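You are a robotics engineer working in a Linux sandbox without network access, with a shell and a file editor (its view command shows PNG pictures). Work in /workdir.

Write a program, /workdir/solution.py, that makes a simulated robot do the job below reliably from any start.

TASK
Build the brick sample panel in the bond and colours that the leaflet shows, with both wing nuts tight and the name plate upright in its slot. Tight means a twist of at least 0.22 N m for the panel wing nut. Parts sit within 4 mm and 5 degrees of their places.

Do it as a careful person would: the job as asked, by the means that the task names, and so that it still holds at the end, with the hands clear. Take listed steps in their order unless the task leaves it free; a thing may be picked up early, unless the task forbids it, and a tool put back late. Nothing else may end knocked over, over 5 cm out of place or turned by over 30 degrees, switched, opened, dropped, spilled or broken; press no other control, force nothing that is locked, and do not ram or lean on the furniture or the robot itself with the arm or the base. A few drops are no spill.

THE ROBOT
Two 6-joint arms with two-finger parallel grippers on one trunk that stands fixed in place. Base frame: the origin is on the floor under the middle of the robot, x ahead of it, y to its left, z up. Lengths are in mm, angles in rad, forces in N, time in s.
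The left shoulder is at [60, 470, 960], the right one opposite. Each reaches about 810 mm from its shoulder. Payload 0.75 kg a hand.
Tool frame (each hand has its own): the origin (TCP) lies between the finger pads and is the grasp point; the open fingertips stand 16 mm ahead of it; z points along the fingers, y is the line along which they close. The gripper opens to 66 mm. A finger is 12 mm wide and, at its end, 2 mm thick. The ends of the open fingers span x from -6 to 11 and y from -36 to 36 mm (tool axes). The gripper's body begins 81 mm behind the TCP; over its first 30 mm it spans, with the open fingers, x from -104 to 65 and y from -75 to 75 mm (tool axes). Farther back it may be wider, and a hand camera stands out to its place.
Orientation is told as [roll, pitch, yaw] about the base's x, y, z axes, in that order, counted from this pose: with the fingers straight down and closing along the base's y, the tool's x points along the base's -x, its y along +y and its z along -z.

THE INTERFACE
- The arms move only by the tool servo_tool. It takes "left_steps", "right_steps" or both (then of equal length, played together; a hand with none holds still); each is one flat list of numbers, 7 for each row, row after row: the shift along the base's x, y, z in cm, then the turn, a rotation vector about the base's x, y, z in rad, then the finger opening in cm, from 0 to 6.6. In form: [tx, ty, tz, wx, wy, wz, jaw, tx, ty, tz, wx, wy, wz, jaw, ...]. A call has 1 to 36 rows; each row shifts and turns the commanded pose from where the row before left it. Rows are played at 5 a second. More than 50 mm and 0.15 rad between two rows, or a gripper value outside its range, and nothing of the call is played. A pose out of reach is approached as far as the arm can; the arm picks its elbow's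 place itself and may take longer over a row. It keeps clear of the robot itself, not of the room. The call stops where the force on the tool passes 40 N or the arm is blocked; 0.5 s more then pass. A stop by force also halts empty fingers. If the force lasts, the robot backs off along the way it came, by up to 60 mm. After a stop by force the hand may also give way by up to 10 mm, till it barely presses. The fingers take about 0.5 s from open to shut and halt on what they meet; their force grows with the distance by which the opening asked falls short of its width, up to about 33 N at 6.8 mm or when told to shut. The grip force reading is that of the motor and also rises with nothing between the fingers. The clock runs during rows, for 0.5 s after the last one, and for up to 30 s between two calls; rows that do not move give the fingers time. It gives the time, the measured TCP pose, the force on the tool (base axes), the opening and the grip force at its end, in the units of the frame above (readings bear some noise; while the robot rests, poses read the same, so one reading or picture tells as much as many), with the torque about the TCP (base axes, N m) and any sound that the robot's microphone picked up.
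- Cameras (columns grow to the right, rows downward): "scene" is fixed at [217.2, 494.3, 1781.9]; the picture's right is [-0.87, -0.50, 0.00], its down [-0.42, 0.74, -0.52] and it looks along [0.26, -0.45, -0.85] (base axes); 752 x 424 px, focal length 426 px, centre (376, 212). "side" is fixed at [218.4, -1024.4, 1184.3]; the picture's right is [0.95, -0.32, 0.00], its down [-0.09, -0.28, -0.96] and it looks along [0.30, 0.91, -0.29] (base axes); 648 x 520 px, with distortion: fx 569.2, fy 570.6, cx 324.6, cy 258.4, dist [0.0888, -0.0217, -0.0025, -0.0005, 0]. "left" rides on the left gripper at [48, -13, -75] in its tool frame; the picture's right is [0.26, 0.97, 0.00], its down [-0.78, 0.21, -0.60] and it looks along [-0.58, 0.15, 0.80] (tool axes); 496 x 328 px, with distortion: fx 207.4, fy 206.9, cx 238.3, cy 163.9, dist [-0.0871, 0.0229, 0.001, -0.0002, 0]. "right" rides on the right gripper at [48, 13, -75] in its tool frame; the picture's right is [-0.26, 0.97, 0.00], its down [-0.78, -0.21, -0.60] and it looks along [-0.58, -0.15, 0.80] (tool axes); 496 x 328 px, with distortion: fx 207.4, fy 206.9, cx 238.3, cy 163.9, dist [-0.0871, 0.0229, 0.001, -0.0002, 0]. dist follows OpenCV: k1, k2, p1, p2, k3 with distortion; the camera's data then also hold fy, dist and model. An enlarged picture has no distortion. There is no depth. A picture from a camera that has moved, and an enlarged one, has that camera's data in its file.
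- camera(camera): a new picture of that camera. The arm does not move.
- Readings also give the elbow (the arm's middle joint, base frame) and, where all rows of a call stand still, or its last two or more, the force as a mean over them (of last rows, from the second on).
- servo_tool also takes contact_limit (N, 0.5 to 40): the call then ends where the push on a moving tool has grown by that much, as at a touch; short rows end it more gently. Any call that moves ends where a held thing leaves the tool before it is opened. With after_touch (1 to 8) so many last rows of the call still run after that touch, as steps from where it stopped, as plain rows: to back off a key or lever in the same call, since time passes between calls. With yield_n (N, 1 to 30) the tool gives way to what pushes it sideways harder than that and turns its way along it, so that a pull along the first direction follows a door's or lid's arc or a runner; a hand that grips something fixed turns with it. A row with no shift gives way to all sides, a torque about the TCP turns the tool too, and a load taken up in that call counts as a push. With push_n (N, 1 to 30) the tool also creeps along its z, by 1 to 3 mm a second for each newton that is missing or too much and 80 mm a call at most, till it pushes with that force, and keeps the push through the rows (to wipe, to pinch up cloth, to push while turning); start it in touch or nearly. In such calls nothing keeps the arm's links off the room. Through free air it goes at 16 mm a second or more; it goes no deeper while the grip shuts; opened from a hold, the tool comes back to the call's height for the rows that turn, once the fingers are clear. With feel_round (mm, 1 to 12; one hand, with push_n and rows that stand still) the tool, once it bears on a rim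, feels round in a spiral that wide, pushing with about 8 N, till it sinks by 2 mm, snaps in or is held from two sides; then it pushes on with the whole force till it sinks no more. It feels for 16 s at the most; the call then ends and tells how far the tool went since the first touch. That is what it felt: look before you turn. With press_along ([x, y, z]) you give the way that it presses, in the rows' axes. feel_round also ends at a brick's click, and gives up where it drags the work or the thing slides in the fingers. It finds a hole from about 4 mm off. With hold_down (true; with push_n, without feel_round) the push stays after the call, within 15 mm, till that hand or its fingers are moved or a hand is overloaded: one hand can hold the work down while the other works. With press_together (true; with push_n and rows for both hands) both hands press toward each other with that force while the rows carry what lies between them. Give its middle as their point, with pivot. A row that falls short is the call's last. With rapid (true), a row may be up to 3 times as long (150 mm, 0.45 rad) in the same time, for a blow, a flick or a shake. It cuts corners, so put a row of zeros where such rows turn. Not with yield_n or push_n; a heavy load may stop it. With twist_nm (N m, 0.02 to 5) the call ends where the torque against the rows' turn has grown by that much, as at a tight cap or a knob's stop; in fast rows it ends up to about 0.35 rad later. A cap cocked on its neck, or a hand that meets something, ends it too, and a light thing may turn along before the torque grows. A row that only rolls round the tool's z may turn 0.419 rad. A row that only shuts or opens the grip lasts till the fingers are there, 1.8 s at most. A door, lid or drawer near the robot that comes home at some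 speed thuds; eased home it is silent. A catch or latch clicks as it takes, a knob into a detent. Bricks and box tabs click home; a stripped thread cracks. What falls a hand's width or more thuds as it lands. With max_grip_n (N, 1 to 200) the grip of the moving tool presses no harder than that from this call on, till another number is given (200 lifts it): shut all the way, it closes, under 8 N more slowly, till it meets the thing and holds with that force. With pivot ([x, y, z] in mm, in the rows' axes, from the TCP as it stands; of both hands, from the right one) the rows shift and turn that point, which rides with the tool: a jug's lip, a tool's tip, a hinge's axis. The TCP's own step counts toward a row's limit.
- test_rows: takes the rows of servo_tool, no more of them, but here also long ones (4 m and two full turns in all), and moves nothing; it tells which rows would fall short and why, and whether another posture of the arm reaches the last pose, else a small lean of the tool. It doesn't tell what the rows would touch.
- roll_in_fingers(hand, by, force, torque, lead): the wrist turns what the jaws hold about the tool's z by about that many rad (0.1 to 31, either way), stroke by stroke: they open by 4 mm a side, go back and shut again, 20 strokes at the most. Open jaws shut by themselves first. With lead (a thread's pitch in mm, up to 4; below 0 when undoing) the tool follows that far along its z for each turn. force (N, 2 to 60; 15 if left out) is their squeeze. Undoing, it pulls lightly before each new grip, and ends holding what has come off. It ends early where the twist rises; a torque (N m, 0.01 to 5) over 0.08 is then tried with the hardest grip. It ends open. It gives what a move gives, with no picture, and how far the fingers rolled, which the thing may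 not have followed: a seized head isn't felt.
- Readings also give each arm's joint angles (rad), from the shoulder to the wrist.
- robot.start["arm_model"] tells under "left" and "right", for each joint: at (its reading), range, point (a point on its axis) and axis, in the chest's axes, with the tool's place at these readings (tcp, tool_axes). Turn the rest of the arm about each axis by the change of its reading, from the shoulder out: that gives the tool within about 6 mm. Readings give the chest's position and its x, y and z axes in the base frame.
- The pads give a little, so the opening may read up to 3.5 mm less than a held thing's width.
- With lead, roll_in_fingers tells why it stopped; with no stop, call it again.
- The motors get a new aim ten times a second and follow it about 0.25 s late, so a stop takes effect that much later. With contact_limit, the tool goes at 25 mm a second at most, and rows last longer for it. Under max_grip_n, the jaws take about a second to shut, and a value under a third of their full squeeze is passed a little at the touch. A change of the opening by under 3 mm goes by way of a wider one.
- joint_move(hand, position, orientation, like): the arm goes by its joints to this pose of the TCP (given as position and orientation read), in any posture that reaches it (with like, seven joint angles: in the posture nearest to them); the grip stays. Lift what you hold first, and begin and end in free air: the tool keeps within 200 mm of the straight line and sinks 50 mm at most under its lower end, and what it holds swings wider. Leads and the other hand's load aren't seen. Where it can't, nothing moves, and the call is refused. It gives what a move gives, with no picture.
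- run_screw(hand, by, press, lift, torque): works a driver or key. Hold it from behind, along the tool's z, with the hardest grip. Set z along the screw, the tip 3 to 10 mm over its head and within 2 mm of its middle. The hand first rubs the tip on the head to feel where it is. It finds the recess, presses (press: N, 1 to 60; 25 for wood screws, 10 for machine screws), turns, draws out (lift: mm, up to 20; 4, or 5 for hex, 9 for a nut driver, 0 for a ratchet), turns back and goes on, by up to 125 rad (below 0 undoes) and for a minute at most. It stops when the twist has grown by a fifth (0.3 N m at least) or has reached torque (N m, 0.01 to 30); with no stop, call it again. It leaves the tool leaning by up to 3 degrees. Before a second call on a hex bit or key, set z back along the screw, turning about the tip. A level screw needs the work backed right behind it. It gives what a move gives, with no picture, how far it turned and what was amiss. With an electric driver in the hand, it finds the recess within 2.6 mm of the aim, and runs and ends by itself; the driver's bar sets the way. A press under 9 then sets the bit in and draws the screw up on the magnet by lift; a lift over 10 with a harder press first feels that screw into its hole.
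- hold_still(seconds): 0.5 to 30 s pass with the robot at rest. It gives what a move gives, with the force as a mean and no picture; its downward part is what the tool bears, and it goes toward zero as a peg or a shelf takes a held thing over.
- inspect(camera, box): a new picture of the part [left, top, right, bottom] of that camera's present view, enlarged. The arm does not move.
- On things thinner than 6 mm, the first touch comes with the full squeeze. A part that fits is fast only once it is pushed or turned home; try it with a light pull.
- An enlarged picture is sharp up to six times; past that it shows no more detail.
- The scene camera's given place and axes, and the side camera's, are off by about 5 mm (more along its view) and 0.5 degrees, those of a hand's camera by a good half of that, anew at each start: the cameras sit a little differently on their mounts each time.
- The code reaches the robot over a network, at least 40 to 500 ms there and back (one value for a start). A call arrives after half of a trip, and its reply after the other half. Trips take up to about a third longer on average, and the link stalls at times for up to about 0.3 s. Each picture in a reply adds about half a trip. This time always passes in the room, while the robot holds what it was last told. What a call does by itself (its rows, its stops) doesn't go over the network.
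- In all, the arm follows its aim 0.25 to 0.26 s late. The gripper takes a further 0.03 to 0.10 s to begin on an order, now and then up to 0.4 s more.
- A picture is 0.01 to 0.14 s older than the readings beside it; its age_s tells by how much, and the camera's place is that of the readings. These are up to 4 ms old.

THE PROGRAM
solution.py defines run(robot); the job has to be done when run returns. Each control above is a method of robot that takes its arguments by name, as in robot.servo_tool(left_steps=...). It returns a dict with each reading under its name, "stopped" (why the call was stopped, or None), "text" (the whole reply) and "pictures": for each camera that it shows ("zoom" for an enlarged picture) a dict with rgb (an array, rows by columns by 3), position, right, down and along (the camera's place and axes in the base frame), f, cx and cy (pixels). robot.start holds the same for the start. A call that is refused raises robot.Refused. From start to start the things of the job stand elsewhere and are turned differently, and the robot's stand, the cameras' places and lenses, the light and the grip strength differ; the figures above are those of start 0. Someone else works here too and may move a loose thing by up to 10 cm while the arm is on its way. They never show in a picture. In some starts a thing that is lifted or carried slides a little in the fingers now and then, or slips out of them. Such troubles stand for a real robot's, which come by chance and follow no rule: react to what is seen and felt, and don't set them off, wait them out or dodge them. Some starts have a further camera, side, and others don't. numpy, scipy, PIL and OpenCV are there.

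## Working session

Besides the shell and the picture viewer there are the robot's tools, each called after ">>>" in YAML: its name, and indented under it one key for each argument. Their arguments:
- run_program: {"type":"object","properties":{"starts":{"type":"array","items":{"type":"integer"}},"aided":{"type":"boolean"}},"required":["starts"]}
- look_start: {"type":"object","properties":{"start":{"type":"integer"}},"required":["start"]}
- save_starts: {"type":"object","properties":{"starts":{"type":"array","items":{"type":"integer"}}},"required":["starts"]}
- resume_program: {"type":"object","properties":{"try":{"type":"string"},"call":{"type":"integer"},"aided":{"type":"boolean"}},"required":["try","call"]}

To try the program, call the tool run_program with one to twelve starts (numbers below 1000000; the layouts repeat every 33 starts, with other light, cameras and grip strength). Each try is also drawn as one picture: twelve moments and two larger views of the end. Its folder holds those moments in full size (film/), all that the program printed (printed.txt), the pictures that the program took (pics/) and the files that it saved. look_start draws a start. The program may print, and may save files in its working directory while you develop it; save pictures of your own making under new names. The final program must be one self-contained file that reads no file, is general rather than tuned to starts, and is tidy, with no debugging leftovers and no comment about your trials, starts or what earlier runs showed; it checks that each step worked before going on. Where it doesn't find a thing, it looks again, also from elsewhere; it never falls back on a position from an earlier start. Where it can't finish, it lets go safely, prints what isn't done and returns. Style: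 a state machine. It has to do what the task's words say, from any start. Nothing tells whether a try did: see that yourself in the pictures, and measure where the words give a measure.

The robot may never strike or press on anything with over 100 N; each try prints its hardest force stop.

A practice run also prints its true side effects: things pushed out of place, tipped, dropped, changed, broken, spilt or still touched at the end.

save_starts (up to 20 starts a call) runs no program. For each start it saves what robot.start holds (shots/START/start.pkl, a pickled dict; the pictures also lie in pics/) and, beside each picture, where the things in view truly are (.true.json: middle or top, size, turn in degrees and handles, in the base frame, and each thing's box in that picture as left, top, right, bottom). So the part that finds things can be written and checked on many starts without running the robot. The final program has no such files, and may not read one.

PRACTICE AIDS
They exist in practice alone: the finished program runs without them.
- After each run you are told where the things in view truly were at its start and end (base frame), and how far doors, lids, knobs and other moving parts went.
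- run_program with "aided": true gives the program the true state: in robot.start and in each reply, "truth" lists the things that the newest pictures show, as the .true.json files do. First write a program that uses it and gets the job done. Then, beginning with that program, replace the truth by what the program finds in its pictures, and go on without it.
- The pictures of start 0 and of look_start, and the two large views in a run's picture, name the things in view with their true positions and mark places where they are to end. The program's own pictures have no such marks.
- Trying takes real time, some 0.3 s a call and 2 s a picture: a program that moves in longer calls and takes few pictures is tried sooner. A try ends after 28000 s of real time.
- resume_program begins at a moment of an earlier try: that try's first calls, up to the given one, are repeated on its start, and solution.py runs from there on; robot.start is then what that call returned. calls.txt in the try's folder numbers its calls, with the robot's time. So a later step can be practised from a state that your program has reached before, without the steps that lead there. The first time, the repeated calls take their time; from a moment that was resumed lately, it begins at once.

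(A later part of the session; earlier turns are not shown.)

```bash
cd /workdir; wc -l src/*; cat build.py; cat src/00_head* src/10_geometry* src/20_shapes*
```

```text
    20 src/00_head.py
    69 src/10_geometry.py
   152 src/20_shapes.py
   150 src/30_vision.py
    54 src/35_search.py
   142 src/40_world.py
   256 src/50_hand.py
    59 src/60_moves.py
   143 src/62_survey.py
   215 src/65_handling.py
    41 src/68_step.py
   135 src/70_slips.py
    71 src/72_rails.py
    77 src/74_plate.py
   123 src/76_nuts.py
    81 src/80_job.py
  1788 total
"""src/*.py -> one formatted file without the logging hooks.  build.py [out]"""
import ast,glob,io,re,sys,textwrap,tokenize,collections
W=120; P=ast._Precedence
class Strip(ast.NodeTransformer):
    def visit_Expr(s,n):
        v=n.value
        if isinstance(v,ast.Constant): v.value=' '.join(v.value.split())
        return None if isinstance(v,ast.Call) and isinstance(v.func,ast.Attribute) and getattr(v.func.value,'id','')=='dbg' else n
def names(n): return {ast.unparse(x) for x in ast.walk(n) if isinstance(x,(ast.Name,ast.Attribute))}
def split_assign(n):
    if isinstance(n,ast.Assign) and len(n.targets)==1 and isinstance(n.targets[0],ast.Tuple) and isinstance(n.value,ast.Tuple):
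        T,V=n.targets[0].elts,n.value.elts
        if len(T)==len(V) and not any(isinstance(x,ast.Starred) for x in T+V) and all(isinstance(t,ast.Name) or len(T)<3 or not any(isinstance(c,ast.Call) for v in V for c in ast.walk(v)) for t in T):
            if all(isinstance(t,ast.Name) or not any(isinstance(c,ast.Call) for v in V[i+1:] for c in ast.walk(v)) for i,t in enumerate(T)) and not any(ast.unparse(t) in names(v) for i,t in enumerate(T) for v in V[i+1:]):
                return [ast.copy_location(ast.Assign([t],v),n) for t,v in zip(T,V)]
    return [n]
def tidy(node,depth=0):
    for field in ('body','orelse','finalbody','handlers'):
        body=getattr(node,field,None)
        if isinstance(body,list):
            new=[]
            for n in body:
                tidy(n,depth+1); new+=split_assign(n) if isinstance(n,ast.Assign) and (depth==0 or len(ast.unparse(n))+4*depth>96) else [n]
            setattr(node,field,new)
class U(ast._Unparser):
    def visit_Return(s,n):
        if n.value: s.set_precedence(P.TUPLE,n.value)
        super().visit_Return(n)
    def visit_Assign(s,n):
        if isinstance(n.targets[0],ast.Tuple): s.set_precedence(P.TUPLE,n.value)
        super().visit_Assign(n)
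    def visit_Call(s,n):
        if len(n.args)==1 and isinstance(n.args[0],ast.GeneratorExp) and not n.keywords:
            s.set_precedence(P.ATOM,n.func); s.traverse(n.func); s.traverse(n.args[0])
        else: super().visit_Call(n)
    def visit_BoolOp(s,n):
        op=s.boolops[n.op.__class__.__name__]; pr=s.boolop_precedence[op]
        with s.require_parens(pr,n):
            def one(v): s.set_precedence(P.NOT,v); s.traverse(v)
            s.interleave(lambda:s.write(f' {op} '),one,n.values)
def tokens(text):
    out=[]; skip=0
    for t in tokenize.generate_tokens(io.StringIO('('+text+')').readline):
        if t.type==tokenize.FSTRING_START:
            skip+=1
            if skip==1: a=t.start[1]-1
        elif t.type==tokenize.FSTRING_END:
            skip-=1
            if skip==0: out.append(('str',a,t.end[1]-1))
        elif not skip and t.string.strip(): out.append((t.string,t.start[1]-1,t.end[1]-1))
    return out[1:-1]
def scan(text):
    """top-level break points by priority, and top-level bracket pairs"""
    d=0; breaks=collections.defaultdict(list); pairs=[]; toks=tokens(text); comp=False; lam=False; loop=False
    for i,(t,a,b) in enumerate(toks):
        if t in '([{' :
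            if d==0: o=a
            d+=1
        elif t in ')]}':
            d-=1
            if d==0: pairs.append((o,a))
        elif d==0:
            spaced=text[a-1:a]==' ' and text[b:b+1]==' '
            if t=='lambda': lam=True
            elif t==':' and lam: lam=False
            elif lam: pass
            elif t=='for': comp=loop=True; breaks[0].append(a)
            elif t=='in' and loop: loop=False
            elif t=='if' and comp: breaks[0].append(a)
            elif t==',' and not loop: breaks[1].append(b)
            elif t=='else': breaks[2].append(a)
            elif t=='if': breaks[2.5].append(a)
            elif t=='or': breaks[3].append(a)
            elif t=='and': breaks[4].append(a)
            elif t in ('<','>','<=','>=','==','!=') : breaks[5].append(a)
            elif t in ('|','&') and spaced: breaks[6].append(a)
            elif t in ('+','-') and spaced: breaks[7].append(a)
            elif t in ('*','/','@') and spaced: breaks[8].append(a)
    return breaks,pairs
def packed(text,ind):
    """the inside of a bracket"""
    if ind+len(text)<=W: return [' '*ind+text]
    breaks,_=scan(text.rstrip(','))
    if not breaks: return opened(text,ind)
    cuts=[0]+breaks[min(breaks)]+[len(text)]; lines=[]; cur=''
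    for a,b in zip(cuts,cuts[1:]):
        if cur and ind+len((cur+text[a:b]).strip())>W: lines.append(cur.strip()); cur=''
        cur+=text[a:b]
    lines.append(cur.strip())
    return sum(([' '*ind+l] if ind+len(l)<=W else packed(l,ind) if len(lines)>1 and scan(l.rstrip(','))[0] and not l.startswith(('for ','if ','else ','or ','and ')) else opened(l,ind) for l in lines),[])
def opened(text,ind):
    _,pairs=scan(text); best=None
    for a,b in pairs:
        if b>a+1 and ind+a+1<=W and ind+len(text)-b<=W:
            lines=[' '*ind+text[:a+1]]+packed(text[a+1:b],ind+4)+[' '*ind+text[b:]]; key=(max(map(len,lines))>W,len(lines),a-b)
            if best is None or key<best[0]: best=key,lines
    return best[1] if best else [' '*ind+text]
def fold(line):
    if len(line)<=W: return [line]
    text=line.lstrip(); ind=len(line)-len(text)
    if text.startswith('"""'): return textwrap.wrap(text,W,initial_indent=' '*ind,subsequent_indent=' '*ind)
    options=[opened(text,ind)]; m=re.match(r'(return|if|elif|while) ',text); start=m.end() if m else None
    if start is None:
        d=0
        for t,a,b in tokens(text):
            d+=(t in '([{')-(t in ')]}')
            if d==0 and t in ('=','+=','-=','&=','*='): start=b+1
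    if start and not text.startswith(('def ','for ')):
        tail=':' if text.endswith(':') else ''; body=text[start:len(text)-len(tail)]; breaks=scan(body)[0]
        if breaks: options.insert(0 if min(breaks)<5 else 1,[' '*ind+text[:start]+'(']+packed(body,ind+4)+[' '*ind+')'+tail])
    return min(options,key=lambda lines:(max(map(len,lines))>W,len(lines)-1.5*(lines is options[0])))
def build():
    out=[]; whole=[]
    for f in sorted(glob.glob('/workdir/src/*.py')):
        src=open(f).read(); tree=Strip().visit(ast.parse(src)); tidy(tree); whole+=tree.body
        head=' '.join(l[2:] for l in src.split('\n') if l.startswith('# ')); last=None
        if head: out+=['','']+textwrap.wrap(head,W,initial_indent='# ',subsequent_indent='# ')+['']
        for n in tree.body:
            big=isinstance(n,(ast.FunctionDef,ast.ClassDef))
            if isinstance(n,ast.Expr): out+=src[:src.index('"""',3)+3].split('\n')+['']; continue
            if big or last: out+=['','']
            if isinstance(n,ast.Import) and n.names[0].name=='cv2': out.append('')
            lines=U().visit(n).strip('\n').split('\n'); nested=[]
            for i,l in enumerate(lines):
                ind=len(l)-len(l.lstrip())
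                if l and nested and ind<=nested[-1]:
                    while nested and ind<=nested[-1]: nested.pop()
                    if out[-1]: out.append('')
                if l.lstrip().startswith('def '): nested.append(ind)
                if not l and lines[i-1].endswith(':'): continue
                out+=fold(l)
            last=big
    text=re.sub(r'\n{4,}','\n\n\n','\n'.join(out))+'\n'
    def plain(t):
        for n in ast.walk(t):
            if isinstance(n,ast.Expr) and isinstance(n.value,ast.Constant): n.value.value=' '.join(n.value.value.split())
        return ast.dump(t)
    assert plain(ast.parse(text))==plain(ast.Module(whole,[])),'changed'
    assert 'dbg' not in text
    tree=ast.parse(text); used=collections.Counter(n.id if isinstance(n,ast.Name) else n.attr for n in ast.walk(tree) if isinstance(n,(ast.Name,ast.Attribute)) and isinstance(n.ctx,ast.Load))
    for n in ast.walk(tree):
        if isinstance(n,(ast.FunctionDef,ast.ClassDef)) and not used[n.name] and n.name[:2]!='__': print('unused',n.name)
        if isinstance(n,(ast.Name,ast.Attribute)) and isinstance(n.ctx,ast.Store) and not used[k:=getattr(n,'id',None) or n.attr] and k!='_': print('unused',k)
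        if isinstance(n,ast.FunctionDef):
            load={x.id for x in ast.walk(n) if isinstance(x,ast.Name) and isinstance(x.ctx,ast.Load)}
            for k in {x.id for x in ast.walk(n) if isinstance(x,ast.Name) and isinstance(x.ctx,ast.Store)}|{a.arg for a in n.args.args}:
                if k not in load|{'_','self'}: print('unused in',n.name,k)
    print(len(text.split('\n')),'lines; too long:',[i+1 for i,l in enumerate(text.split('\n')) if len(l)>W])
    return text
if __name__=='__main__': open(sys.argv[1] if len(sys.argv)>1 else '/workdir/clean.py','w').write(build())
"""Builds the brick sample panel: four courses of slips between joint rails, the name plate and two wing nuts.

One Kalman filter holds the errors of both arms, of the cameras and of every part's pose; each picture is matched
against the edges of simple solid models and corrects all of them at once. The job itself is the state machine Job.
Lengths are in mm and angles in rad. Poses are 4 x 4 matrices. A part's frame has y along its length and z up,
with the origin in the middle of its underside.
"""
import collections
import functools
import itertools
import math

import cv2
import numpy as np
from scipy.ndimage import gaussian_filter1d
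from scipy.optimize import differential_evolution
from scipy.sparse.csgraph import dijkstra
from scipy.spatial import ConvexHull
from scipy.spatial.distance import cdist
from scipy.spatial.transform import Rotation
# Geometry and the arms' kinematics
DEG=np.pi/180
EX,EY,EZ=np.eye(3)
SIDE={'left':1,'right':-1}
DOWN=np.diag([-1.,1.,-1.])
FLANGE=np.array([[0.,0.,1.],[0.,1.,0.],[-1.,0.,0.]])
UPPER_ARM,UPPER_ARM_SKEW,FOREARM,WRIST_TO_TCP=np.hypot(60,300),np.arctan2(60,300),300.,200.
JOINT_LOW={1:np.array([-3.,-1.75,0.5,-2.95,0.17,-2.95]),-1:np.array([-3.,-1.75,0.5,-2.95,-1.75,-2.95])}
JOINT_HIGH={1:np.array([3.,1.19,3.,2.95,2.1,2.95]),-1:np.array([3.,1.19,3.,2.95,-0.17,2.95])}

def rx(a):
    c,s=math.cos(a),math.sin(a); return np.array([[1.,0,0],[0,c,-s],[0,s,c]])
def ry(a):
    c,s=math.cos(a),math.sin(a); return np.array([[c,0,s],[0,1,0],[-s,0,c]])
def rz(a):
    c,s=math.cos(a),math.sin(a); return np.array([[c,-s,0],[s,c,0],[0,0,1]])
def rotation(vector): return cv2.Rodrigues(np.array(vector,float))[0]
def rotation_vector(R): return Rotation.from_matrix(R).as_rotvec()
def norm(v,axis=-1): return np.linalg.norm(v,axis=axis)
def unit(v): return np.asarray(v,float)/(norm(v)[...,None]+1e-12)
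def wrap(angle,period=2*np.pi): return (angle+period/2)%period-period/2
def frame(R=np.eye(3),p=(0,0,0)):
    T=np.eye(4); T[:3,:3]=R; T[:3,3]=p; return T
def place(x,y,z,yaw=0.): return frame(rz(yaw),(x,y,z))
def inverse(T): return frame(T[:3,:3].T,-T[:3,:3].T@T[:3,3])
def apply(T,points): return np.asarray(points,float)@T[:3,:3].T+T[:3,3]
def shifted(T,shift): return frame(T[:3,:3],T[:3,3]+shift)
def turned(T,R,centre): return frame(R@T[:3,:3],R@(T[:3,3]-centre)+centre)
def yaw_of(T): return np.arctan2(-T[0,1],T[1,1])
def axes(z,y):
    """The rotation with this z axis and with its y axis nearest to y."""
    z=unit(z); y=unit(y-z*np.dot(y,z)); return np.column_stack([np.cross(y,z),y,z])
def difference(A,B):
    """The shift and the turn that lead from pose A to pose B, in base axes."""
    return np.r_[B[:3,3]-A[:3,3],rotation_vector(B[:3,:3]@A[:3,:3].T)]
def between(A,B,step,turn):
    """Even steps from pose A to pose B."""
    d=difference(A,B); count=int(max(1,np.ceil(norm(d[:3])/step),np.ceil(norm(d[3:])/turn)))
    return [frame(rotation(d[3:]*t)@A[:3,:3],A[:3,3]+d[:3]*t) for t in np.arange(1,count+1)/count]
def adjoint(T):
    """Maps a small shift and turn in T's own axes to a twist about the base's origin."""
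    R=T[:3,:3]; return np.block([[R,np.cross(T[:3,3],R.T).T],[np.zeros((3,3)),R]])
def shoulder(side): return np.array([60.,470.*side,960.])
def chain(side,q):
    """The tool's pose, the joints' axes and a point on each axis."""
    waist=rz(-side*q[0]); upper=waist@ry(q[1]); fore=upper@ry(q[2]-np.pi/2); rolled=fore@rx(-side*q[3]); bent=rolled@ry(q[4])
    root=shoulder(side); elbow=root+60*upper[:,0]+300*upper[:,2]; wrist=elbow+FOREARM*fore[:,0]
    tool=frame(bent@rx(-side*q[5])@FLANGE,wrist+WRIST_TO_TCP*bent[:,0])
    return tool,np.array([-side*EZ,waist[:,1],waist[:,1],-side*fore[:,0],rolled[:,1],-side*bent[:,0]]),np.array([root,root,elbow,wrist,wrist,wrist])
def joint_angles(side,T,wrist):
    """The joint angles that give a tool pose with the elbow up and the wrist bent down (1) or up (-1); nan beyond reach."""
    w=T[:3,3]-WRIST_TO_TCP*T[:3,2]-shoulder(side); d=norm(w)
    if not 50<d<UPPER_ARM+FOREARM: return np.full(6,np.nan)
    azimuth,elevation=np.arctan2(w[1],w[0]),np.arctan2(w[2],np.hypot(w[0],w[1]))
    lift=np.pi/2-elevation-np.arccos((UPPER_ARM**2+d*d-FOREARM**2)/(2*UPPER_ARM*d))-UPPER_ARM_SKEW
    bend=np.pi-np.arccos((UPPER_ARM**2+FOREARM**2-d*d)/(2*UPPER_ARM*FOREARM))+UPPER_ARM_SKEW
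    M=(rz(azimuth)@ry(lift+bend-np.pi/2)).T@T[:3,:3]@FLANGE.T
    return np.array([-side*azimuth,lift,bend,-side*np.arctan2(wrist*M[1,0],-wrist*M[2,0]),wrist*np.arccos(np.clip(M[0,0],-1,1)),-side*np.arctan2(wrist*M[0,1],wrist*M[0,2])])
def gravity(side,q,load):
    """The torque in N m that the arm's weight and a load in kg put on each joint."""
    T,directions,points=chain(side,q); torque=np.zeros(6)
    for mass,at,count in ((0.8,(points[0]+2*points[2])/3,2),(0.75,(points[2]+points[3])/2,3),(0.85,apply(T,[8,0,-105]),6),(load,T[:3,3],6)):
        arm=at-points[:count]
        torque[:count]+=9.81e-3*mass*(arm[:,0]*directions[:count,1]-arm[:,1]*directions[:count,0])
    return torque
def camera_mount(side):
    """A hand camera's nominal pose in the tool frame."""
    along=unit([-0.577,0.153*side,0.802])
    return frame(axes(along,np.cross(along,[0.256*side,0.9666,0])),[48.3,-12.8*side,-74.7])
# The job and solid models of its parts and of the gripper
COURSES=(('full brown','full brown'),('half red','full buff','half red'),('full brown','full brown'),('half buff','full red','half buff'))
TABLE_Z=740.
FULL,HALF,SLIP_HEIGHT,SLIP_THICK=203.,101.5,57.,20.
RAIL_LENGTH,RAIL_WIDTH,WEB,LIP=444.6,27.,6.,3.5
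ROD_Y,ROD_TOP,CHANNEL_FLOOR,FOOT_THICK=208.4,280.,14.,5.5
SLOT_X,SLOT_TOP,SLOT_WIDTH,SLOT_LENGTH,BLOCK_WIDTH,BLOCK_LENGTH=-48.,18.,5.5,102.,15.5,112.
PLATE_LENGTH,PLATE_HEIGHT,PLATE_THICK,HOLDER_FLOOR,HOLDER_TOP=100.,46.,4.,5.,17.
HUB_RADIUS,HUB_HEIGHT,NUT_HEIGHT,WING_THICK,NUT_FALLEN=8.1,11.5,23.,3.9,-118*DEG
TIP_Z,TIP_X0,TIP_X1=16.,-1.8,9.
COLOURS=dict(table=(4.75,0.12,0.2),steel=(4.97,0.02,0.04),dark=(4.3,0.02,0.02),brown=(4.5,0.25,0.21),red=(4.55,0.73,0.28),buff=(5.05,0.11,0.25),mortar=(4.95,0.03,0.06),brass=(4.7,0.21,0.8),yellow=(5.1,0.16,0.9),wood=(5.2,0.15,0.25),hole=(3.6,0.01,0.02),paper=(5.3,0.05,0.08),black=(3.8,0.04,0.05),unknown=(5.2,0.08,0.08))
PAINT={name:number for number,name in enumerate(COLOURS)}
TINTS,SHADE=np.array(list(COLOURS.values())),np.array([-0.47,0.01,0.015])
MOST_PLANES=10

class Shape:
    """Convex solids that hide and block things, the edges that pictures are matched on, and balls that fill it."""
    def __init__(self): self.planes=[]; self.paints=[]; self.corners=[]; self.edges=[]; self.balls=[]
    def hull(self,corners,paint):
        planes=np.unique(ConvexHull(corners).equations.round(3),axis=0)
        self.planes.append(np.vstack([planes,np.tile(planes[:1],(MOST_PLANES-len(planes),1))]))
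        self.paints.append(PAINT[paint]); self.corners+=list(corners)
        return self
    def edge(self,start,end,face1,face2,radius=0.,weight=1.,sides=(-1,-1)):
        """An edge between two faces, rounded with a radius. With equal faces it is the outline of a round bar."""
        self.edges.append(np.r_[start,end,unit(face1),unit(face2),radius,weight,sides]); return self
    def box(self,low,high,paint,radius=0.,weights=(1,1,1),skip=()):
        """A box; weights are for its edges along x, y and z, and skip names faces (axis, 0 or 1) without edges."""
        self.hull(list(itertools.product(*zip(low,high))),paint)
        inner=np.array([low,high],float)+[[radius],[-radius]]
        for axis,i,j in itertools.product(range(3),(0,1),(0,1)):
            u,v=(axis+1)%3,(axis+2)%3
            if weights[axis] and (u,i) not in skip and (v,j) not in skip:
                ends=inner.copy(); ends[:,u],ends[:,v]=inner[i,u],inner[j,v]
                self.edge(*ends,np.eye(3)[u]*(2*i-1),np.eye(3)[v]*(2*j-1),radius,weights[axis])
        return self
    def block(self,low,high,paint): return self.box(low,high,paint,weights=(0,0,0))
    def post(self,x,y,bottom,top,radius,paint):
        self.hull([[x+radius*np.cos(a),y+radius*np.sin(a),z] for a in np.arange(8)*np.pi/4 for z in (bottom,top)],paint)
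        return self.edge([x,y,bottom],[x,y,top],EZ,EZ,radius).edge([x,y,top],[x,y,bottom],EZ,EZ,radius)
    def marking(self,corners,inner,outer,weight=1.):
        """An anticlockwise outline on a face that looks up."""
        for start,end in zip(corners,np.roll(corners,-1,0)):
            self.edge(start,end,EZ+[0,1e-3,0],EZ,0,weight,(PAINT[inner],PAINT[outer]))
        return self
    def rim(self,centre,radius,up,weight=1.):
        """The edge at one end of an upright cylinder."""
        corners=circle(centre,radius,10)
        for start,end in zip(corners,np.roll(corners,-1,0)): self.edge(start,end,up*EZ,(start+end)/2-centre,0,weight)
        return self
    def fill(self,low,high,radius):
        rows=[np.linspace(a+radius,b-radius,int(np.ceil((b-a-2*radius)/(1.3*radius)))+1) if b-a>2*radius else [(a+b)/2] for a,b in zip(low,high)]
        self.balls+=[[*centre,radius] for centre in itertools.product(*rows)]; return self
    def done(self):
        self.planes,self.paints,self.edges=np.array(self.planes,np.float32),np.array(self.paints),np.array(self.edges).reshape(-1,16)
        self.corners,self.balls=np.array(self.corners),np.array(self.balls).reshape(-1,4); self.low,self.high=self.corners.min(0),self.corners.max(0)
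        self.middle=(self.low+self.high)/2
        self.bounds=np.array(Shape().block(self.low,self.high,'unknown').planes) if len(self.balls) else self.planes
        return self

def circle(centre,radius,count=8):
    """A polygon whose sides' middles lie about on the circle."""
    a=np.arange(count)*2*np.pi/count
    return np.array(centre)+radius/np.cos(0.85*np.pi/count)*np.column_stack([np.cos(a),np.sin(a),0*a])
def slip_shape(colour,length):
    end=length/2; shape=Shape().box([-10,4.5-end,0],[10,end-4.5,SLIP_HEIGHT],colour,1.2,(0.7,1,0.7))
    shape.box([-8.8,-end,1],[8.8,5-end,SLIP_HEIGHT-1],'mortar',1.5,(0.5,0,0.5),[(1,1)])
    shape.box([-8.8,end-5,1],[8.8,end,SLIP_HEIGHT-1],'mortar',1.5,(0.5,0,0.5),[(1,0)])
    return shape.fill([-10,-end,0],[10,end,SLIP_HEIGHT],10)
def add_channel(shape,bottom,top,lips_below):
    """A rail's web with its lips."""
    end,side=RAIL_LENGTH/2,RAIL_WIDTH/2; shape.block([-side,-end,bottom],[side,end,top],'steel')
    for k in (-1,1):
        for z,up,lip in ((top,1,LIP),(bottom,-1,LIP*lips_below)):
            if lip: shape.hull([[k*x,y,z+up*h] for x,h in ((11,0),(side,0),(side,lip),(side-1,lip),(11,2)) for y in (-end,end)],'steel')
            shape.edge([k*side,-end,z+up*lip],[k*side,end,z+up*lip],k*EX,up*EZ)
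            shape.edge([-side,k*end,z],[side,k*end,z],k*EY,up*EZ)
        for j in (-1,1): shape.edge([j*side,k*end,bottom-LIP*lips_below],[j*side,k*end,top+LIP],j*EX,k*EY)
    return shape
def rail_shape():
    shape=add_channel(Shape(),LIP,LIP+WEB,True)
    for k in (-1,1): shape.marking(circle([0,k*ROD_Y,LIP+WEB],4.5),'hole','steel',1.5)
    return shape.fill([-RAIL_WIDTH/2,-RAIL_LENGTH/2,0],[RAIL_WIDTH/2,RAIL_LENGTH/2,WEB+2*LIP],9)
def add_pocket(shape,x,bottom,top,paint,weight):
    """A block with a slot for the name plate."""
    shape.box([x-BLOCK_WIDTH/2,-BLOCK_LENGTH/2,bottom],[x+BLOCK_WIDTH/2,BLOCK_LENGTH/2,top],paint,0,(weight,)*3)
    return shape.marking(np.array([[-1,-1,0],[1,-1,0],[1,1,0],[-1,1,0]])*[SLOT_WIDTH/2,SLOT_LENGTH/2,0]+[x,0,top],'hole',paint,2*weight*(paint=='dark'))
def base_shape():
    shape=Shape().box([-60.5,-239.5,0],[29,239.5,FOOT_THICK],'dark',0,(1,1,0),[(2,0)])
    add_channel(shape,FOOT_THICK,CHANNEL_FLOOR,False); add_pocket(shape,SLOT_X,FOOT_THICK,SLOT_TOP,'dark',0.4)
    for k in (-1,1):
        shape.post(0,k*ROD_Y,CHANNEL_FLOOR,ROD_TOP,4,'steel').marking(circle([-40.5,k*220,7],5),'steel','dark',0.6)
        shape.rim(np.array([0,k*ROD_Y,ROD_TOP]),3,1,0.5)
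    return shape
def table_shape():
    """The table's top, in the frame of the panel's base."""
    return Shape().block([-325,-550,-25],[225,550,0],'table')
def leaflet_shape():
    """The leaflet's stand, with the origin in the middle of the board's lower edge."""
    half,lean,high,deep=211,114,281.5,156.5
    board=np.array([[0,half,0],[0,-half,0],[lean,-half,high],[lean,half,high]],float); front=[-high,0,lean]
    shape=Shape().hull(np.vstack([board,board+3*EX]),'paper').box([0,-half,0],[deep,half,2],'paper',0,(0.5,0.5,0),[(2,0),(0,0)])
    for start,end,side in zip(board,np.roll(board,-1,0),(-EZ,-EY,board[2]-board[1],EY)):
        shape.edge(start,end,front,side).edge(start+3*EX,end+3*EX,-np.array(front),side,0,0.2)
    return shape
def plate_shape(bottom=0):
    low,high=[-PLATE_THICK/2,-PLATE_LENGTH/2,bottom],[PLATE_THICK/2,PLATE_LENGTH/2,bottom+PLATE_HEIGHT]
    return Shape().box(low,high,'yellow',0.4,(0.5,1,1)).fill(low,high,5)
def nut_shape():
    shape=Shape().post(0,0,0,HUB_HEIGHT,HUB_RADIUS,'brass').rim(HUB_HEIGHT*EZ,HUB_RADIUS,1).rim(0*EZ,HUB_RADIUS,-1)
    shape.marking(circle(HUB_HEIGHT*EZ,4.4),'unknown','brass',0.7)
    outline=np.array([[0,7.8,4.6],[0,20,13.7],[0,20,20],[0,17,NUT_HEIGHT],[0,11,NUT_HEIGHT],[0,6.3,12]])
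    for wing in (outline,outline@rz(np.pi)):
        shape.hull(np.vstack([wing+WING_THICK/2*EX,wing-WING_THICK/2*EX]),'brass')
        for start,end,k in ((a,b,k) for a,b in zip(wing,wing[1:]) for k in (-1,1)):
            outward=np.cross(end-start,EX)*np.sign(wing[0,1])
            shape.edge(start+k*WING_THICK/2*EX,end+k*WING_THICK/2*EX,k*EX,outward)
    return shape.fill([-8,-20,0],[8,20,NUT_HEIGHT],8)
def finger_shape(k):
    """The finger on the tool's side k, with its pad at y = 0."""
    def section(z,x0,x1,inner,outer): return [[x0,k*inner,z],[x1,k*inner,z],[x1,k*outer,z],[x0,k*outer,z]]
    tip,root=section(15.4,-1.7,8.5,-0.25,0.1),section(-20,-13.3,15.5,2.9,15.7)
    middle,knuckle=section(-36,-16,20,3,27),section(-50,-16,22,3,48)
    shape=Shape().hull(tip+root,'black').hull(root+middle,'black').hull(middle+knuckle,'black').hull(knuckle+section(-75,-16,22,3,48),'black')
    faces=np.array([[-1,0,0.15],[0,-k,0],[1,0,0.15],[0,k,0.48]])
    for i in range(4): shape.edge(tip[i],root[i],faces[i],faces[(i+1)%4])
    shape.edge(tip[0],tip[1],faces[1],EZ,0,2).edge(tip[2],tip[3],faces[3],EZ,0,2)
    for z,radius in ((14,2),(9,3),(2,4.5),(-7,6.5),(-18,9),(-32,13)):
        shape.balls+=[[3.5+x*max(0,9-0.22*z-radius),k*radius,z,radius] for x in (-1,1)]
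    shape.balls+=[[3.5+x*(7-0.2*z),2*k,z,2] for z in range(-4,-50,-9) for x in (-1,1)]
    return shape.fill([-12,min(0,k*46),-70],[20,max(0,k*46),-38],15)
def gripper_shape():
    shape=Shape()
    for low,high,radius in (([-24,-76,-102],[28,76,-74],13),([-31,-56,-102],[30,56,-74],14),([-39,-38,-102],[33,38,-74],14),
            ([-104,-24,-140],[-45,24,-90],16),([-45,-32,-160],[28,32,-102],22),([-25,-30,-225],[25,30,-160],27)):
        shape.block(low,high,'black').fill(low,high,radius)
    return shape.fill([38,-22,-98],[70,22,-68],14)

@functools.lru_cache(None)
def shape_of(kind):
    """The model of a kind of thing; a slip's kind is its size and colour, as in 'full red'."""
    size,_,colour=kind.partition(' ')
    if size in ('full','half'): return slip_shape(colour,FULL if size=='full' else HALF).done()
    makers={'rail':rail_shape,'base':base_shape,'table':table_shape,'leaflet':leaflet_shape,'plate':plate_shape,'nut':nut_shape,'gripper':gripper_shape,
        'holder':lambda:add_pocket(Shape(),0,0,HOLDER_TOP,'wood',0.7),'plate in holder':lambda:add_pocket(plate_shape(HOLDER_FLOOR),0,0,HOLDER_TOP,'wood',0.7),
        'finger -':lambda:finger_shape(-1),'finger +':lambda:finger_shape(1),
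        'platform':lambda:Shape().block([-300,-700,800],[170,700,900],'black'),'limb':lambda:Shape().block([-32,-32,-20],[32,32,320],'black')}
    return makers[kind]().done()
def on_table(kind,R,middle=(0,0)):
    """The pose with these axes in which a thing touches the table, with its middle over this point."""
    shape=shape_of(kind); return frame(R,np.r_[middle[:2]-R[:2]@shape.middle,TABLE_Z-(shape.corners@R[2]).min()])
def stands(pose): return pose[2,2]>0.9
```

```bash
cd /workdir; cat src/30_vision* src/35_search*
```

```text
# Matching the models' edges to a picture
class View:
    """A picture with its lens. Normal coordinates are x / z and y / z in the camera's frame."""
    def __init__(self,picture):
        self.rgb=picture['rgb'].astype(np.float32); self.size=np.array(self.rgb.shape[1::-1])
        self.f=np.array([picture['f'],picture.get('fy',picture['f'])],float)
        self.centre=np.array([picture['cx'],picture['cy']],float)-0.5
        self.distortion=picture.get('dist')
        self.told=frame(axes(picture['along'],np.array(picture['down'])),picture['position'])
        self.low,self.high=(self.normal(np.array([[u,self.centre[1]],[self.centre[0],v]])).diagonal() for u,v in ((0,0),self.size))
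    def pixel(self,n):
        if self.distortion is not None:
            k1,k2,p1,p2,k3=self.distortion[:5]; x,y=n[...,0],n[...,1]; r=x*x+y*y; gain=1+r*(k1+r*(k2+r*k3))
            n=np.stack([x*gain+2*p1*x*y+p2*(r+2*x*x),y*gain+p1*(r+2*y*y)+2*p2*x*y],-1)
        return n*self.f+self.centre
    def normal(self,pixels):
        n=(pixels-self.centre)/self.f
        for _ in range(0 if self.distortion is None else 12): n=n+(pixels-self.pixel(n))/self.f
        return n
    def project(self,eye,points):
        X=(np.asarray(points,float)-eye[:3,3])@eye[:3,:3]
        return self.pixel(np.clip(X[...,:2]/np.maximum(X[...,2:],1e-3),-2,2))
    def rays(self,eye,pixels):
        n=self.normal(np.asarray(pixels,float)); return np.concatenate([n,np.ones(n.shape[:-1]+(1,))],-1)@eye[:3,:3].T
    def inside(self,pixels,margin=0): return ((pixels>=margin)&(pixels<=self.size-1-margin)).all(-1)
    def sample(self,pixels):
        count=pixels.size//2; grid=np.zeros((-(-max(count,1)//1024)*1024,2),np.float32); grid[:count]=pixels.reshape(-1,2)
        colours=cv2.remap(self.rgb,grid.reshape(-1,1024,2),None,cv2.INTER_LINEAR,borderMode=cv2.BORDER_REPLICATE)
        return colours.reshape(-1,3)[:count].reshape(pixels.shape[:-1]+(3,))

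def cast(scene,origin,rays):
    """For each ray into a scene of (shape, pose) pairs, of what it hits first: the depth, the paint, the number and how far the face looks up."""
    depth=np.full(len(rays),np.inf,np.float32); paint=np.full(len(rays),PAINT['unknown']); owner=np.full(len(rays),-1); up=np.zeros(len(rays))
    rays=rays.astype(np.float32)
    for number,(shape,T) in enumerate(scene):
        start=((origin-T[:3,3])@T[:3,:3]).astype(np.float32); local=rays@T[:3,:3].astype(np.float32); local[local==0]=1e-9
        t0,t1=(shape.low-start)/local,(shape.high-start)/local
        near_by=np.nonzero(np.maximum(np.minimum(t0,t1).max(1),0)<np.maximum(t0,t1).min(1))[0]
        if not len(near_by): continue
        planes=shape.planes.reshape(-1,4); slope=local[near_by]@planes[:,:3].T; slope[slope==0]=1e-9
        t=(-(planes[:,:3]@start+planes[:,3])/slope).reshape(len(near_by),-1,MOST_PLANES); slope=slope.reshape(t.shape)
        fronts=np.where(slope<0,t,-np.inf); enter,leave=fronts.max(2),np.where(slope>0,t,np.inf).min(2)
        enter[(enter>leave)|(enter<0)]=np.inf; first=enter.min(1); nearer=first<depth[near_by]; hit=near_by[nearer]; solid=enter.argmin(1)[nearer]
        depth[hit],paint[hit],owner[hit]=first[nearer],shape.paints[solid],number
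        up[hit]=shape.planes[solid,fronts[nearer,solid].argmax(1),:3]@T[2,:3]
    return depth,paint,owner,up

def edges_in_view(view,eye,scene,wanted):
    """The wanted things' edges that face the camera, cut to the picture: their table rows and their ends in the camera's frame."""
    table=[]
    for number in wanted:
        shape,T=scene[number]; E,R=shape.edges,T[:3,:3].T
        table.append(np.column_stack([apply(T,E[:,:3]),apply(T,E[:,3:6]),E[:,6:9]@R,E[:,9:12]@R,E[:,12:],np.full(len(E),number),np.arange(len(E))]))
    table=np.vstack(table); A,B,face1,face2,radius=table[:,:3],table[:,3:6],table[:,6:9],table[:,9:12],table[:,12]
    to_eye=eye[:3,3]-A; across=unit(np.cross(B-A,to_eye)); ridge=unit(face1+face2)
    front1,front2,bar=(face1*to_eye).sum(1)>radius,(face2*to_eye).sum(1)>radius,(face1==face2).all(1)
    outline=across*np.where(bar,1,np.sign((across*ridge).sum(1)))[:,None]
    bulge=np.where((front1&front2&~bar)[:,None],ridge,outline)*radius[:,None]
    A,B=(A+bulge-eye[:3,3])@eye[:3,:3],(B+bulge-eye[:3,3])@eye[:3,:3]
    first,last=np.zeros(len(table)),np.ones(len(table))
    for wall in ([0,0,1,-15],[1,0,-view.low[0],0],[-1,0,view.high[0],0],[0,1,-view.low[1],0],[0,-1,view.high[1],0]):
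        a,b=A@wall[:3]+wall[3],B@wall[:3]+wall[3]; t=a/np.where(a==b,1e-9,a-b)
        first=np.where(a<0,np.maximum(first,np.where(b<0,2,t)),first); last=np.where(b<0,np.minimum(last,t),last)
    keep=(front1|front2|bar)&(last>first)&(table[:,13]>0)
    return table[keep],(A+(B-A)*first[:,None])[keep],(A+(B-A)*last[:,None])[keep]

class Pieces:
    """Short visible pieces of the wanted things' edges, with the paints that the models have on their two sides."""
    def __init__(self,view,eye,scene,wanted,length=12):
        table,A,B=edges_in_view(view,eye,scene,wanted)
        a,b=A[:,:2]/A[:,2:],B[:,:2]/B[:,2:]; size=norm(b-a)*view.f[0]
        count=np.where(size>1.5,np.maximum(1,np.round(size/length)),0).astype(int); e=np.repeat(np.arange(len(table)),count)
        along=(np.arange(len(e))-np.repeat(np.cumsum(count)-count,count)+0.5)/count[e]
        middle=a[e]+(b-a)[e]*along[:,None]; half=(b-a)[e]/count[e,None]*0.4; z=1/((1-along)/A[e,2]+along/B[e,2])
        across=unit(np.column_stack([-half[:,1],half[:,0]])); aside=2*across/view.f[0]
        probes=np.stack([middle-half,middle+half,middle-aside,middle+aside]).reshape(-1,2)
        depth,paint,owner,up=(found.reshape(4,-1) for found in cast(scene,eye[:3,3],np.column_stack([probes,np.ones(len(probes))])@eye[:3,:3].T))
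        slack=2+np.abs(z*z*(1/B[e,2]-1/A[e,2]))/count[e]*0.5+0.01*z; foreign=owner[2:]!=table[e,16]
        sides=np.where(table[e,14:15]>=0,table[e,14:16],paint[2:].T).astype(int)
        keep=(depth[:2]>z-slack).all(0)&view.inside(view.pixel(middle),3)&~(sides==PAINT['black']).all(1)
        keep&=~(foreign&((paint[2:]==PAINT['black'])|(depth[2:]<0.9*z-slack-12))).any(0)
        self.view,self.eye,self.middle,self.half,self.across,self.sides=view,eye,middle[keep],half[keep],across[keep],sides[keep]
        self.up=up[2:].T[keep]
        self.depth,self.owner,self.edge=z[keep],table[e,16][keep].astype(int),table[e,17][keep].astype(int)
        self.weight=(table[e,13]*np.minimum(1,size[e]/count[e]/length)**0.5)[keep]
        self.points=apply(eye,np.column_stack([self.middle,np.ones(len(self.depth))])*self.depth[:,None])
    def __len__(self): return len(self.depth)
    def response(self,centre=np.zeros(3)):
        """By how many pixels each piece moves across itself for a small shift and turn about centre."""
        push=np.column_stack([self.across,-(self.across*self.middle).sum(1)])*self.view.f[0]/self.depth[:,None]@self.eye[:3,:3].T
        return np.hstack([push,np.cross(self.points-centre,push)])
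    def lie_on(self,others):
        """Which of the pieces lie on one of the others."""
        apart=(others.middle[None]-self.middle[:,None])*self.view.f[0]; aside=(apart*self.across[:,None]).sum(2)
        return ((np.abs(aside)<2)&((apart**2).sum(2)<81)&(np.abs(self.across@others.across.T)>0.97)).any(1)
    def steps(self,reach,count):
        """The best fitting steps in colour across each piece: their offsets in pixels and their merits."""
        view=self.view; offsets=np.arange(-reach-4,reach+5)
        across=offsets[:,None,None]*self.across[:,None,None]/view.f[0]
        pixels=view.pixel(self.middle[:,None,None]+across+np.linspace(-1,1,5)[:,None]*self.half[:,None,None])
        profile=view.sample(pixels).mean(2); slope=gaussian_filter1d(profile,0.9,axis=1,order=1); level=gaussian_filter1d(profile,4,axis=1)+15
        light=(slope*unit(level)).sum(-1); strength=np.sqrt(light**2+9*norm(slope-light[...,None]*unit(level))**2)/norm(level)
        weights=np.array([0.17,1,1]); shades=tints(profile)*weights; seen=shades[:,6:-2]-shades[:,2:-6]
        expected=np.diff(TINTS[self.sides]+SHADE*(1-np.clip(self.up,0,1))[...,None],axis=1)*weights
        unknown=(self.sides==PAINT['unknown']).any(1)&(self.sides!=PAINT['black']).all(1)
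        sure=np.where(unknown[:,None],0,np.minimum(norm(expected)/0.15+0.15,1))
        fit=sure*np.clip(1.18*(unit(seen)*unit(expected)).sum(-1)-0.14,0.03,1)+(1-sure)*0.66
        a,b,c=strength[:,3:-5],strength[:,4:-4],strength[:,5:-3]
        peak=(b>a)&(b>=c)&view.inside(pixels[:,4:-4,2],1)
        merit=peak*fit*b*b/(b*b+0.033**2)*(0.55+0.45*np.minimum(b/0.15,1))
        at=offsets[4:-4]+np.clip(0.5*(a-c)/np.minimum(a-2*b+c,-1e-9),-0.5,0.5); best=np.argsort(-merit,axis=1)[:,:count]
        return np.take_along_axis(at,best,1),np.take_along_axis(merit,best,1)

def tints(rgb):
    """A colour as the logarithms of its brightness, of red over green and of green over blue."""
    log=np.log(rgb+10); return np.stack([log.mean(-1),log[...,0]-log[...,1],log[...,1]-log[...,2]],-1)
def matches(at,merit,moved=0.,width=0.9):
    """How well each piece lies on a step after it has moved."""
    return (merit*np.exp(-0.5*((at-np.asarray(moved)[...,None])/width)**2)).max(-1)
def seek(J,at,merit,weight,count):
    """So many promising values of the unit normal x that moves the pieces by J x, found by random trials."""
    random=np.random.default_rng(0); reach=int(np.abs(at).max())+3; some=random.random(len(J))<250/len(J)
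    table=matches(at[some],merit[some],np.arange(-reach,reach+1.)[:,None],2.5); table=(table-table.mean(0))*weight[some]
    def trials(shape,size): return size*random.standard_normal(shape+J.shape[1:])*random.uniform(0.3,1.3,shape+(1,))
    def score(X): return table[np.clip(np.rint(X@J[some].T).astype(int)+reach,0,2*reach),np.arange(some.sum())].sum(-1)
    X=trials((150*count,),1); X=X[np.argsort(-score(X))[:count]]
    for size in (0.3,0.12):
        near=np.vstack([X[None],X+trials((40,count),size)]); X=near[score(near).argmax(0),np.arange(count)]
    return X
def fit(J,at,merit,weight,prior,widths,starts=1):
    """The x, unit normal about prior, that moves the pieces by J x onto steps, and its information matrix."""
    size=J.shape[1]; X=np.zeros((1,size))
    if starts>1: X=np.vstack([X,seek(J,at,merit,weight,starts-1)])
    for width in widths:
        miss=at-(X@J.T)[:,:,None]; share=merit*np.exp(-0.5*(miss/width)**2); total=share.sum(2)
        gain=weight/(total+0.12)/(width**2+0.3)/3
        information=(J.T*(total*gain)[:,None])@J+np.eye(size)
        X=X+np.linalg.solve(information,(((share*miss).sum(2)*gain)@J+prior-X)[...,None])[...,0]
    best=np.argmax(matches(at,merit,X@J.T,max(widths[-1],0.9))@weight-0.5*norm(X-prior)**2)
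    return X[best],information[best]
def agreement(view,eye,scene,number,doubt,taken=None):
    """How much a picture speaks for one thing of a scene that may move within its doubt, its mean match, and its pose then.
    Edges that are taken by other things hardly count."""
    T=scene[number][1]; pieces=Pieces(view,eye,scene,[number])
    if len(pieces)<4: return 0.,0.,T
    if taken: pieces.weight[pieces.lie_on(taken)]*=0.1
    J=pieces.response()@adjoint(T)*doubt; spread=np.percentile(norm(J),90); at,merit=pieces.steps(int(np.clip(2.5*spread+2,4,30)),5)
    x,_=fit(J,at,merit,pieces.weight,np.zeros(6),[2,1.5,1.2,0.9,0.8],6 if spread>1.5 else 1); move=x*doubt
    match=np.average(matches(at,merit,J@x),weights=pieces.weight)
    return (match-0.22)*pieces.weight.sum()-0.25*x@x,match,T@frame(rotation(move[3:]),move[:3])
# Searching a picture for a thing that rests somewhere on the table
GRID,TILE,LEVEL=2.5,130,4.
HUES=dict(table=(0,-0.01),buff=(0.03,0.07),brown=(0.15,0.02),red=(0.62,0.12),grey=(-0.09,-0.16),yellow=(0.08,0.3))
class Search:
    """Tries models at all points of a grid between the corners low and high, by the picture's edges as they lie on level planes."""
    def __init__(self,view,eye,low,high):
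        self.view,self.eye,self.low=view,eye,np.array(low,float); self.count=((np.array(high)-low)/GRID).astype(int)
    @functools.lru_cache(80)
    def edges(self,level):
        """The merit and the direction of the edges on one plane, and where the picture covers it."""
        x,y=np.mgrid[-40:self.count[0]+40:0.5,-40:self.count[1]+40:0.5]*GRID+self.low[:,None,None]
        pixels=self.view.project(self.eye,np.dstack([x,y,np.full_like(x,level*LEVEL)]))
        shades=cv2.GaussianBlur(tints(self.view.sample(pixels))*np.float32([1,1.3,1.3]),(0,0),0.9)
        gx,gy=np.gradient(shades,axis=(0,1)); tensor=((gx+1j*gy)[::2,::2]**2).sum(-1); strength=np.abs(tensor)
        return np.float32(strength/(strength+0.03**2)),np.float32(np.angle(tensor)),self.view.inside(pixels[::2,::2],2)
    @functools.lru_cache(100)
    def evidence(self,level,direction):
        merit,angle,covered=self.edges(level)
        return np.pad((merit*np.maximum(0,np.cos(angle-direction*np.pi/12))**4-0.2)*covered,100).astype(np.float32)
    def template(self,shape,pose,x,y):
        """The visible edge pieces of a model at a grid point: their planes, doubled directions, offsets in grid steps and weights."""
        point=self.low+np.array([x,y])*GRID; pose=self.placed(pose,x,y); sight=pose[:3,3]-self.eye[:3,3]; eye=frame(axes(sight,EX+0.1*EY),self.eye[:3,3]); lens=blank_view(round(norm(sight)/1.3,-1))
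        pieces=Pieces(lens,eye,[(shape,pose)],[0],16+shape.high[1]/20); level=np.rint(pieces.points[:,2]/LEVEL)
        rays=[np.column_stack([pieces.middle+k*pieces.half,np.ones(len(pieces))])@eye[:3,:3].T for k in (-1,1)]
        a,b=(eye[:2,3]+ray[:,:2]/ray[:,2:]*(level[:,None]*LEVEL-eye[2,3]) for ray in rays)
        direction=np.rint(np.arctan2(*(b-a).T)*-24/np.pi)%24; edges=shape.edges[pieces.edge]
        used=(pieces.points[:,2]<TABLE_Z+60)|(edges[:,2]==edges[:,5])
        return np.column_stack([level,direction,np.rint(((a+b)/2-point)/GRID)])[used].astype(int).tolist(),pieces.weight[used]
    def candidates(self,shape,poses,count):
        """The count best places of a model that may rest in these poses, each given as at the base frame's origin."""
        best,which=np.full(self.count,-np.inf,np.float32),np.zeros(self.count,int)
        spans=[np.linspace(0,n,-(-n//TILE)+1).astype(int) for n in self.count]
        for (x0,x1),(y0,y1) in itertools.product(*(zip(ends,ends[1:]) for ends in spans)):
            for number,pose in enumerate(poses):
                score=np.zeros((x1-x0,y1-y0),np.float32)
                for (level,direction,dx,dy),weight in zip(*self.template(shape,pose,(x0+x1)/2,(y0+y1)/2)):
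                    cv2.scaleAdd(self.evidence(level,direction)[x0+dx+140:x1+dx+140,y0+dy+140:y1+dy+140],weight,score,score)
                which[x0:x1,y0:y1][score>best[x0:x1,y0:y1]]=number; best[x0:x1,y0:y1]=np.maximum(score,best[x0:x1,y0:y1])
        peaks=np.argwhere(best==cv2.dilate(best,np.ones((7,7)))); peaks=peaks[np.argsort(-best[tuple(peaks.T)])[:count]]
        return [self.placed(poses[which[x,y]],x,y) for x,y in peaks]
    def placed(self,pose,x,y): return shifted(pose,np.r_[self.low+np.array([x,y])*GRID,0])

@functools.lru_cache(4)
def blank_view(f): return View(dict(rgb=np.zeros((600,600,1)),f=f,cx=300,cy=300,along=EZ,down=EY,position=np.zeros(3)))
def hue_of(view,eye,scene,number):
    """The name of the hue by which a thing's main paint differs from the table round it; None if too little of either shows."""
    shape,T=scene[number]; random=np.random.default_rng(0); hues=[]
    own=apply(T,random.uniform(shape.low,shape.high,(400,3))); around=np.r_[T[:2,3],TABLE_Z]+random.normal(0,(70,110,0),(400,3))
    for points,wanted in ((own,shape.paints[0]),(around,PAINT['table'])):
        pixels=view.project(eye,points); _,paint,owner,_=cast(scene,eye[:3,3],points-eye[:3,3])
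        colours=view.sample(pixels[(paint==wanted)&view.inside(pixels)&((owner==number%len(scene))|(points is around))])
        if len(colours)<12: return None
        clear=colours[colours.max(1)<250]; hues.append(np.median(tints(clear if len(clear)>12 else colours)[:,1:],0))
    return min(HUES,key=lambda name:norm(hues[0]-hues[1]-HUES[name]))
```

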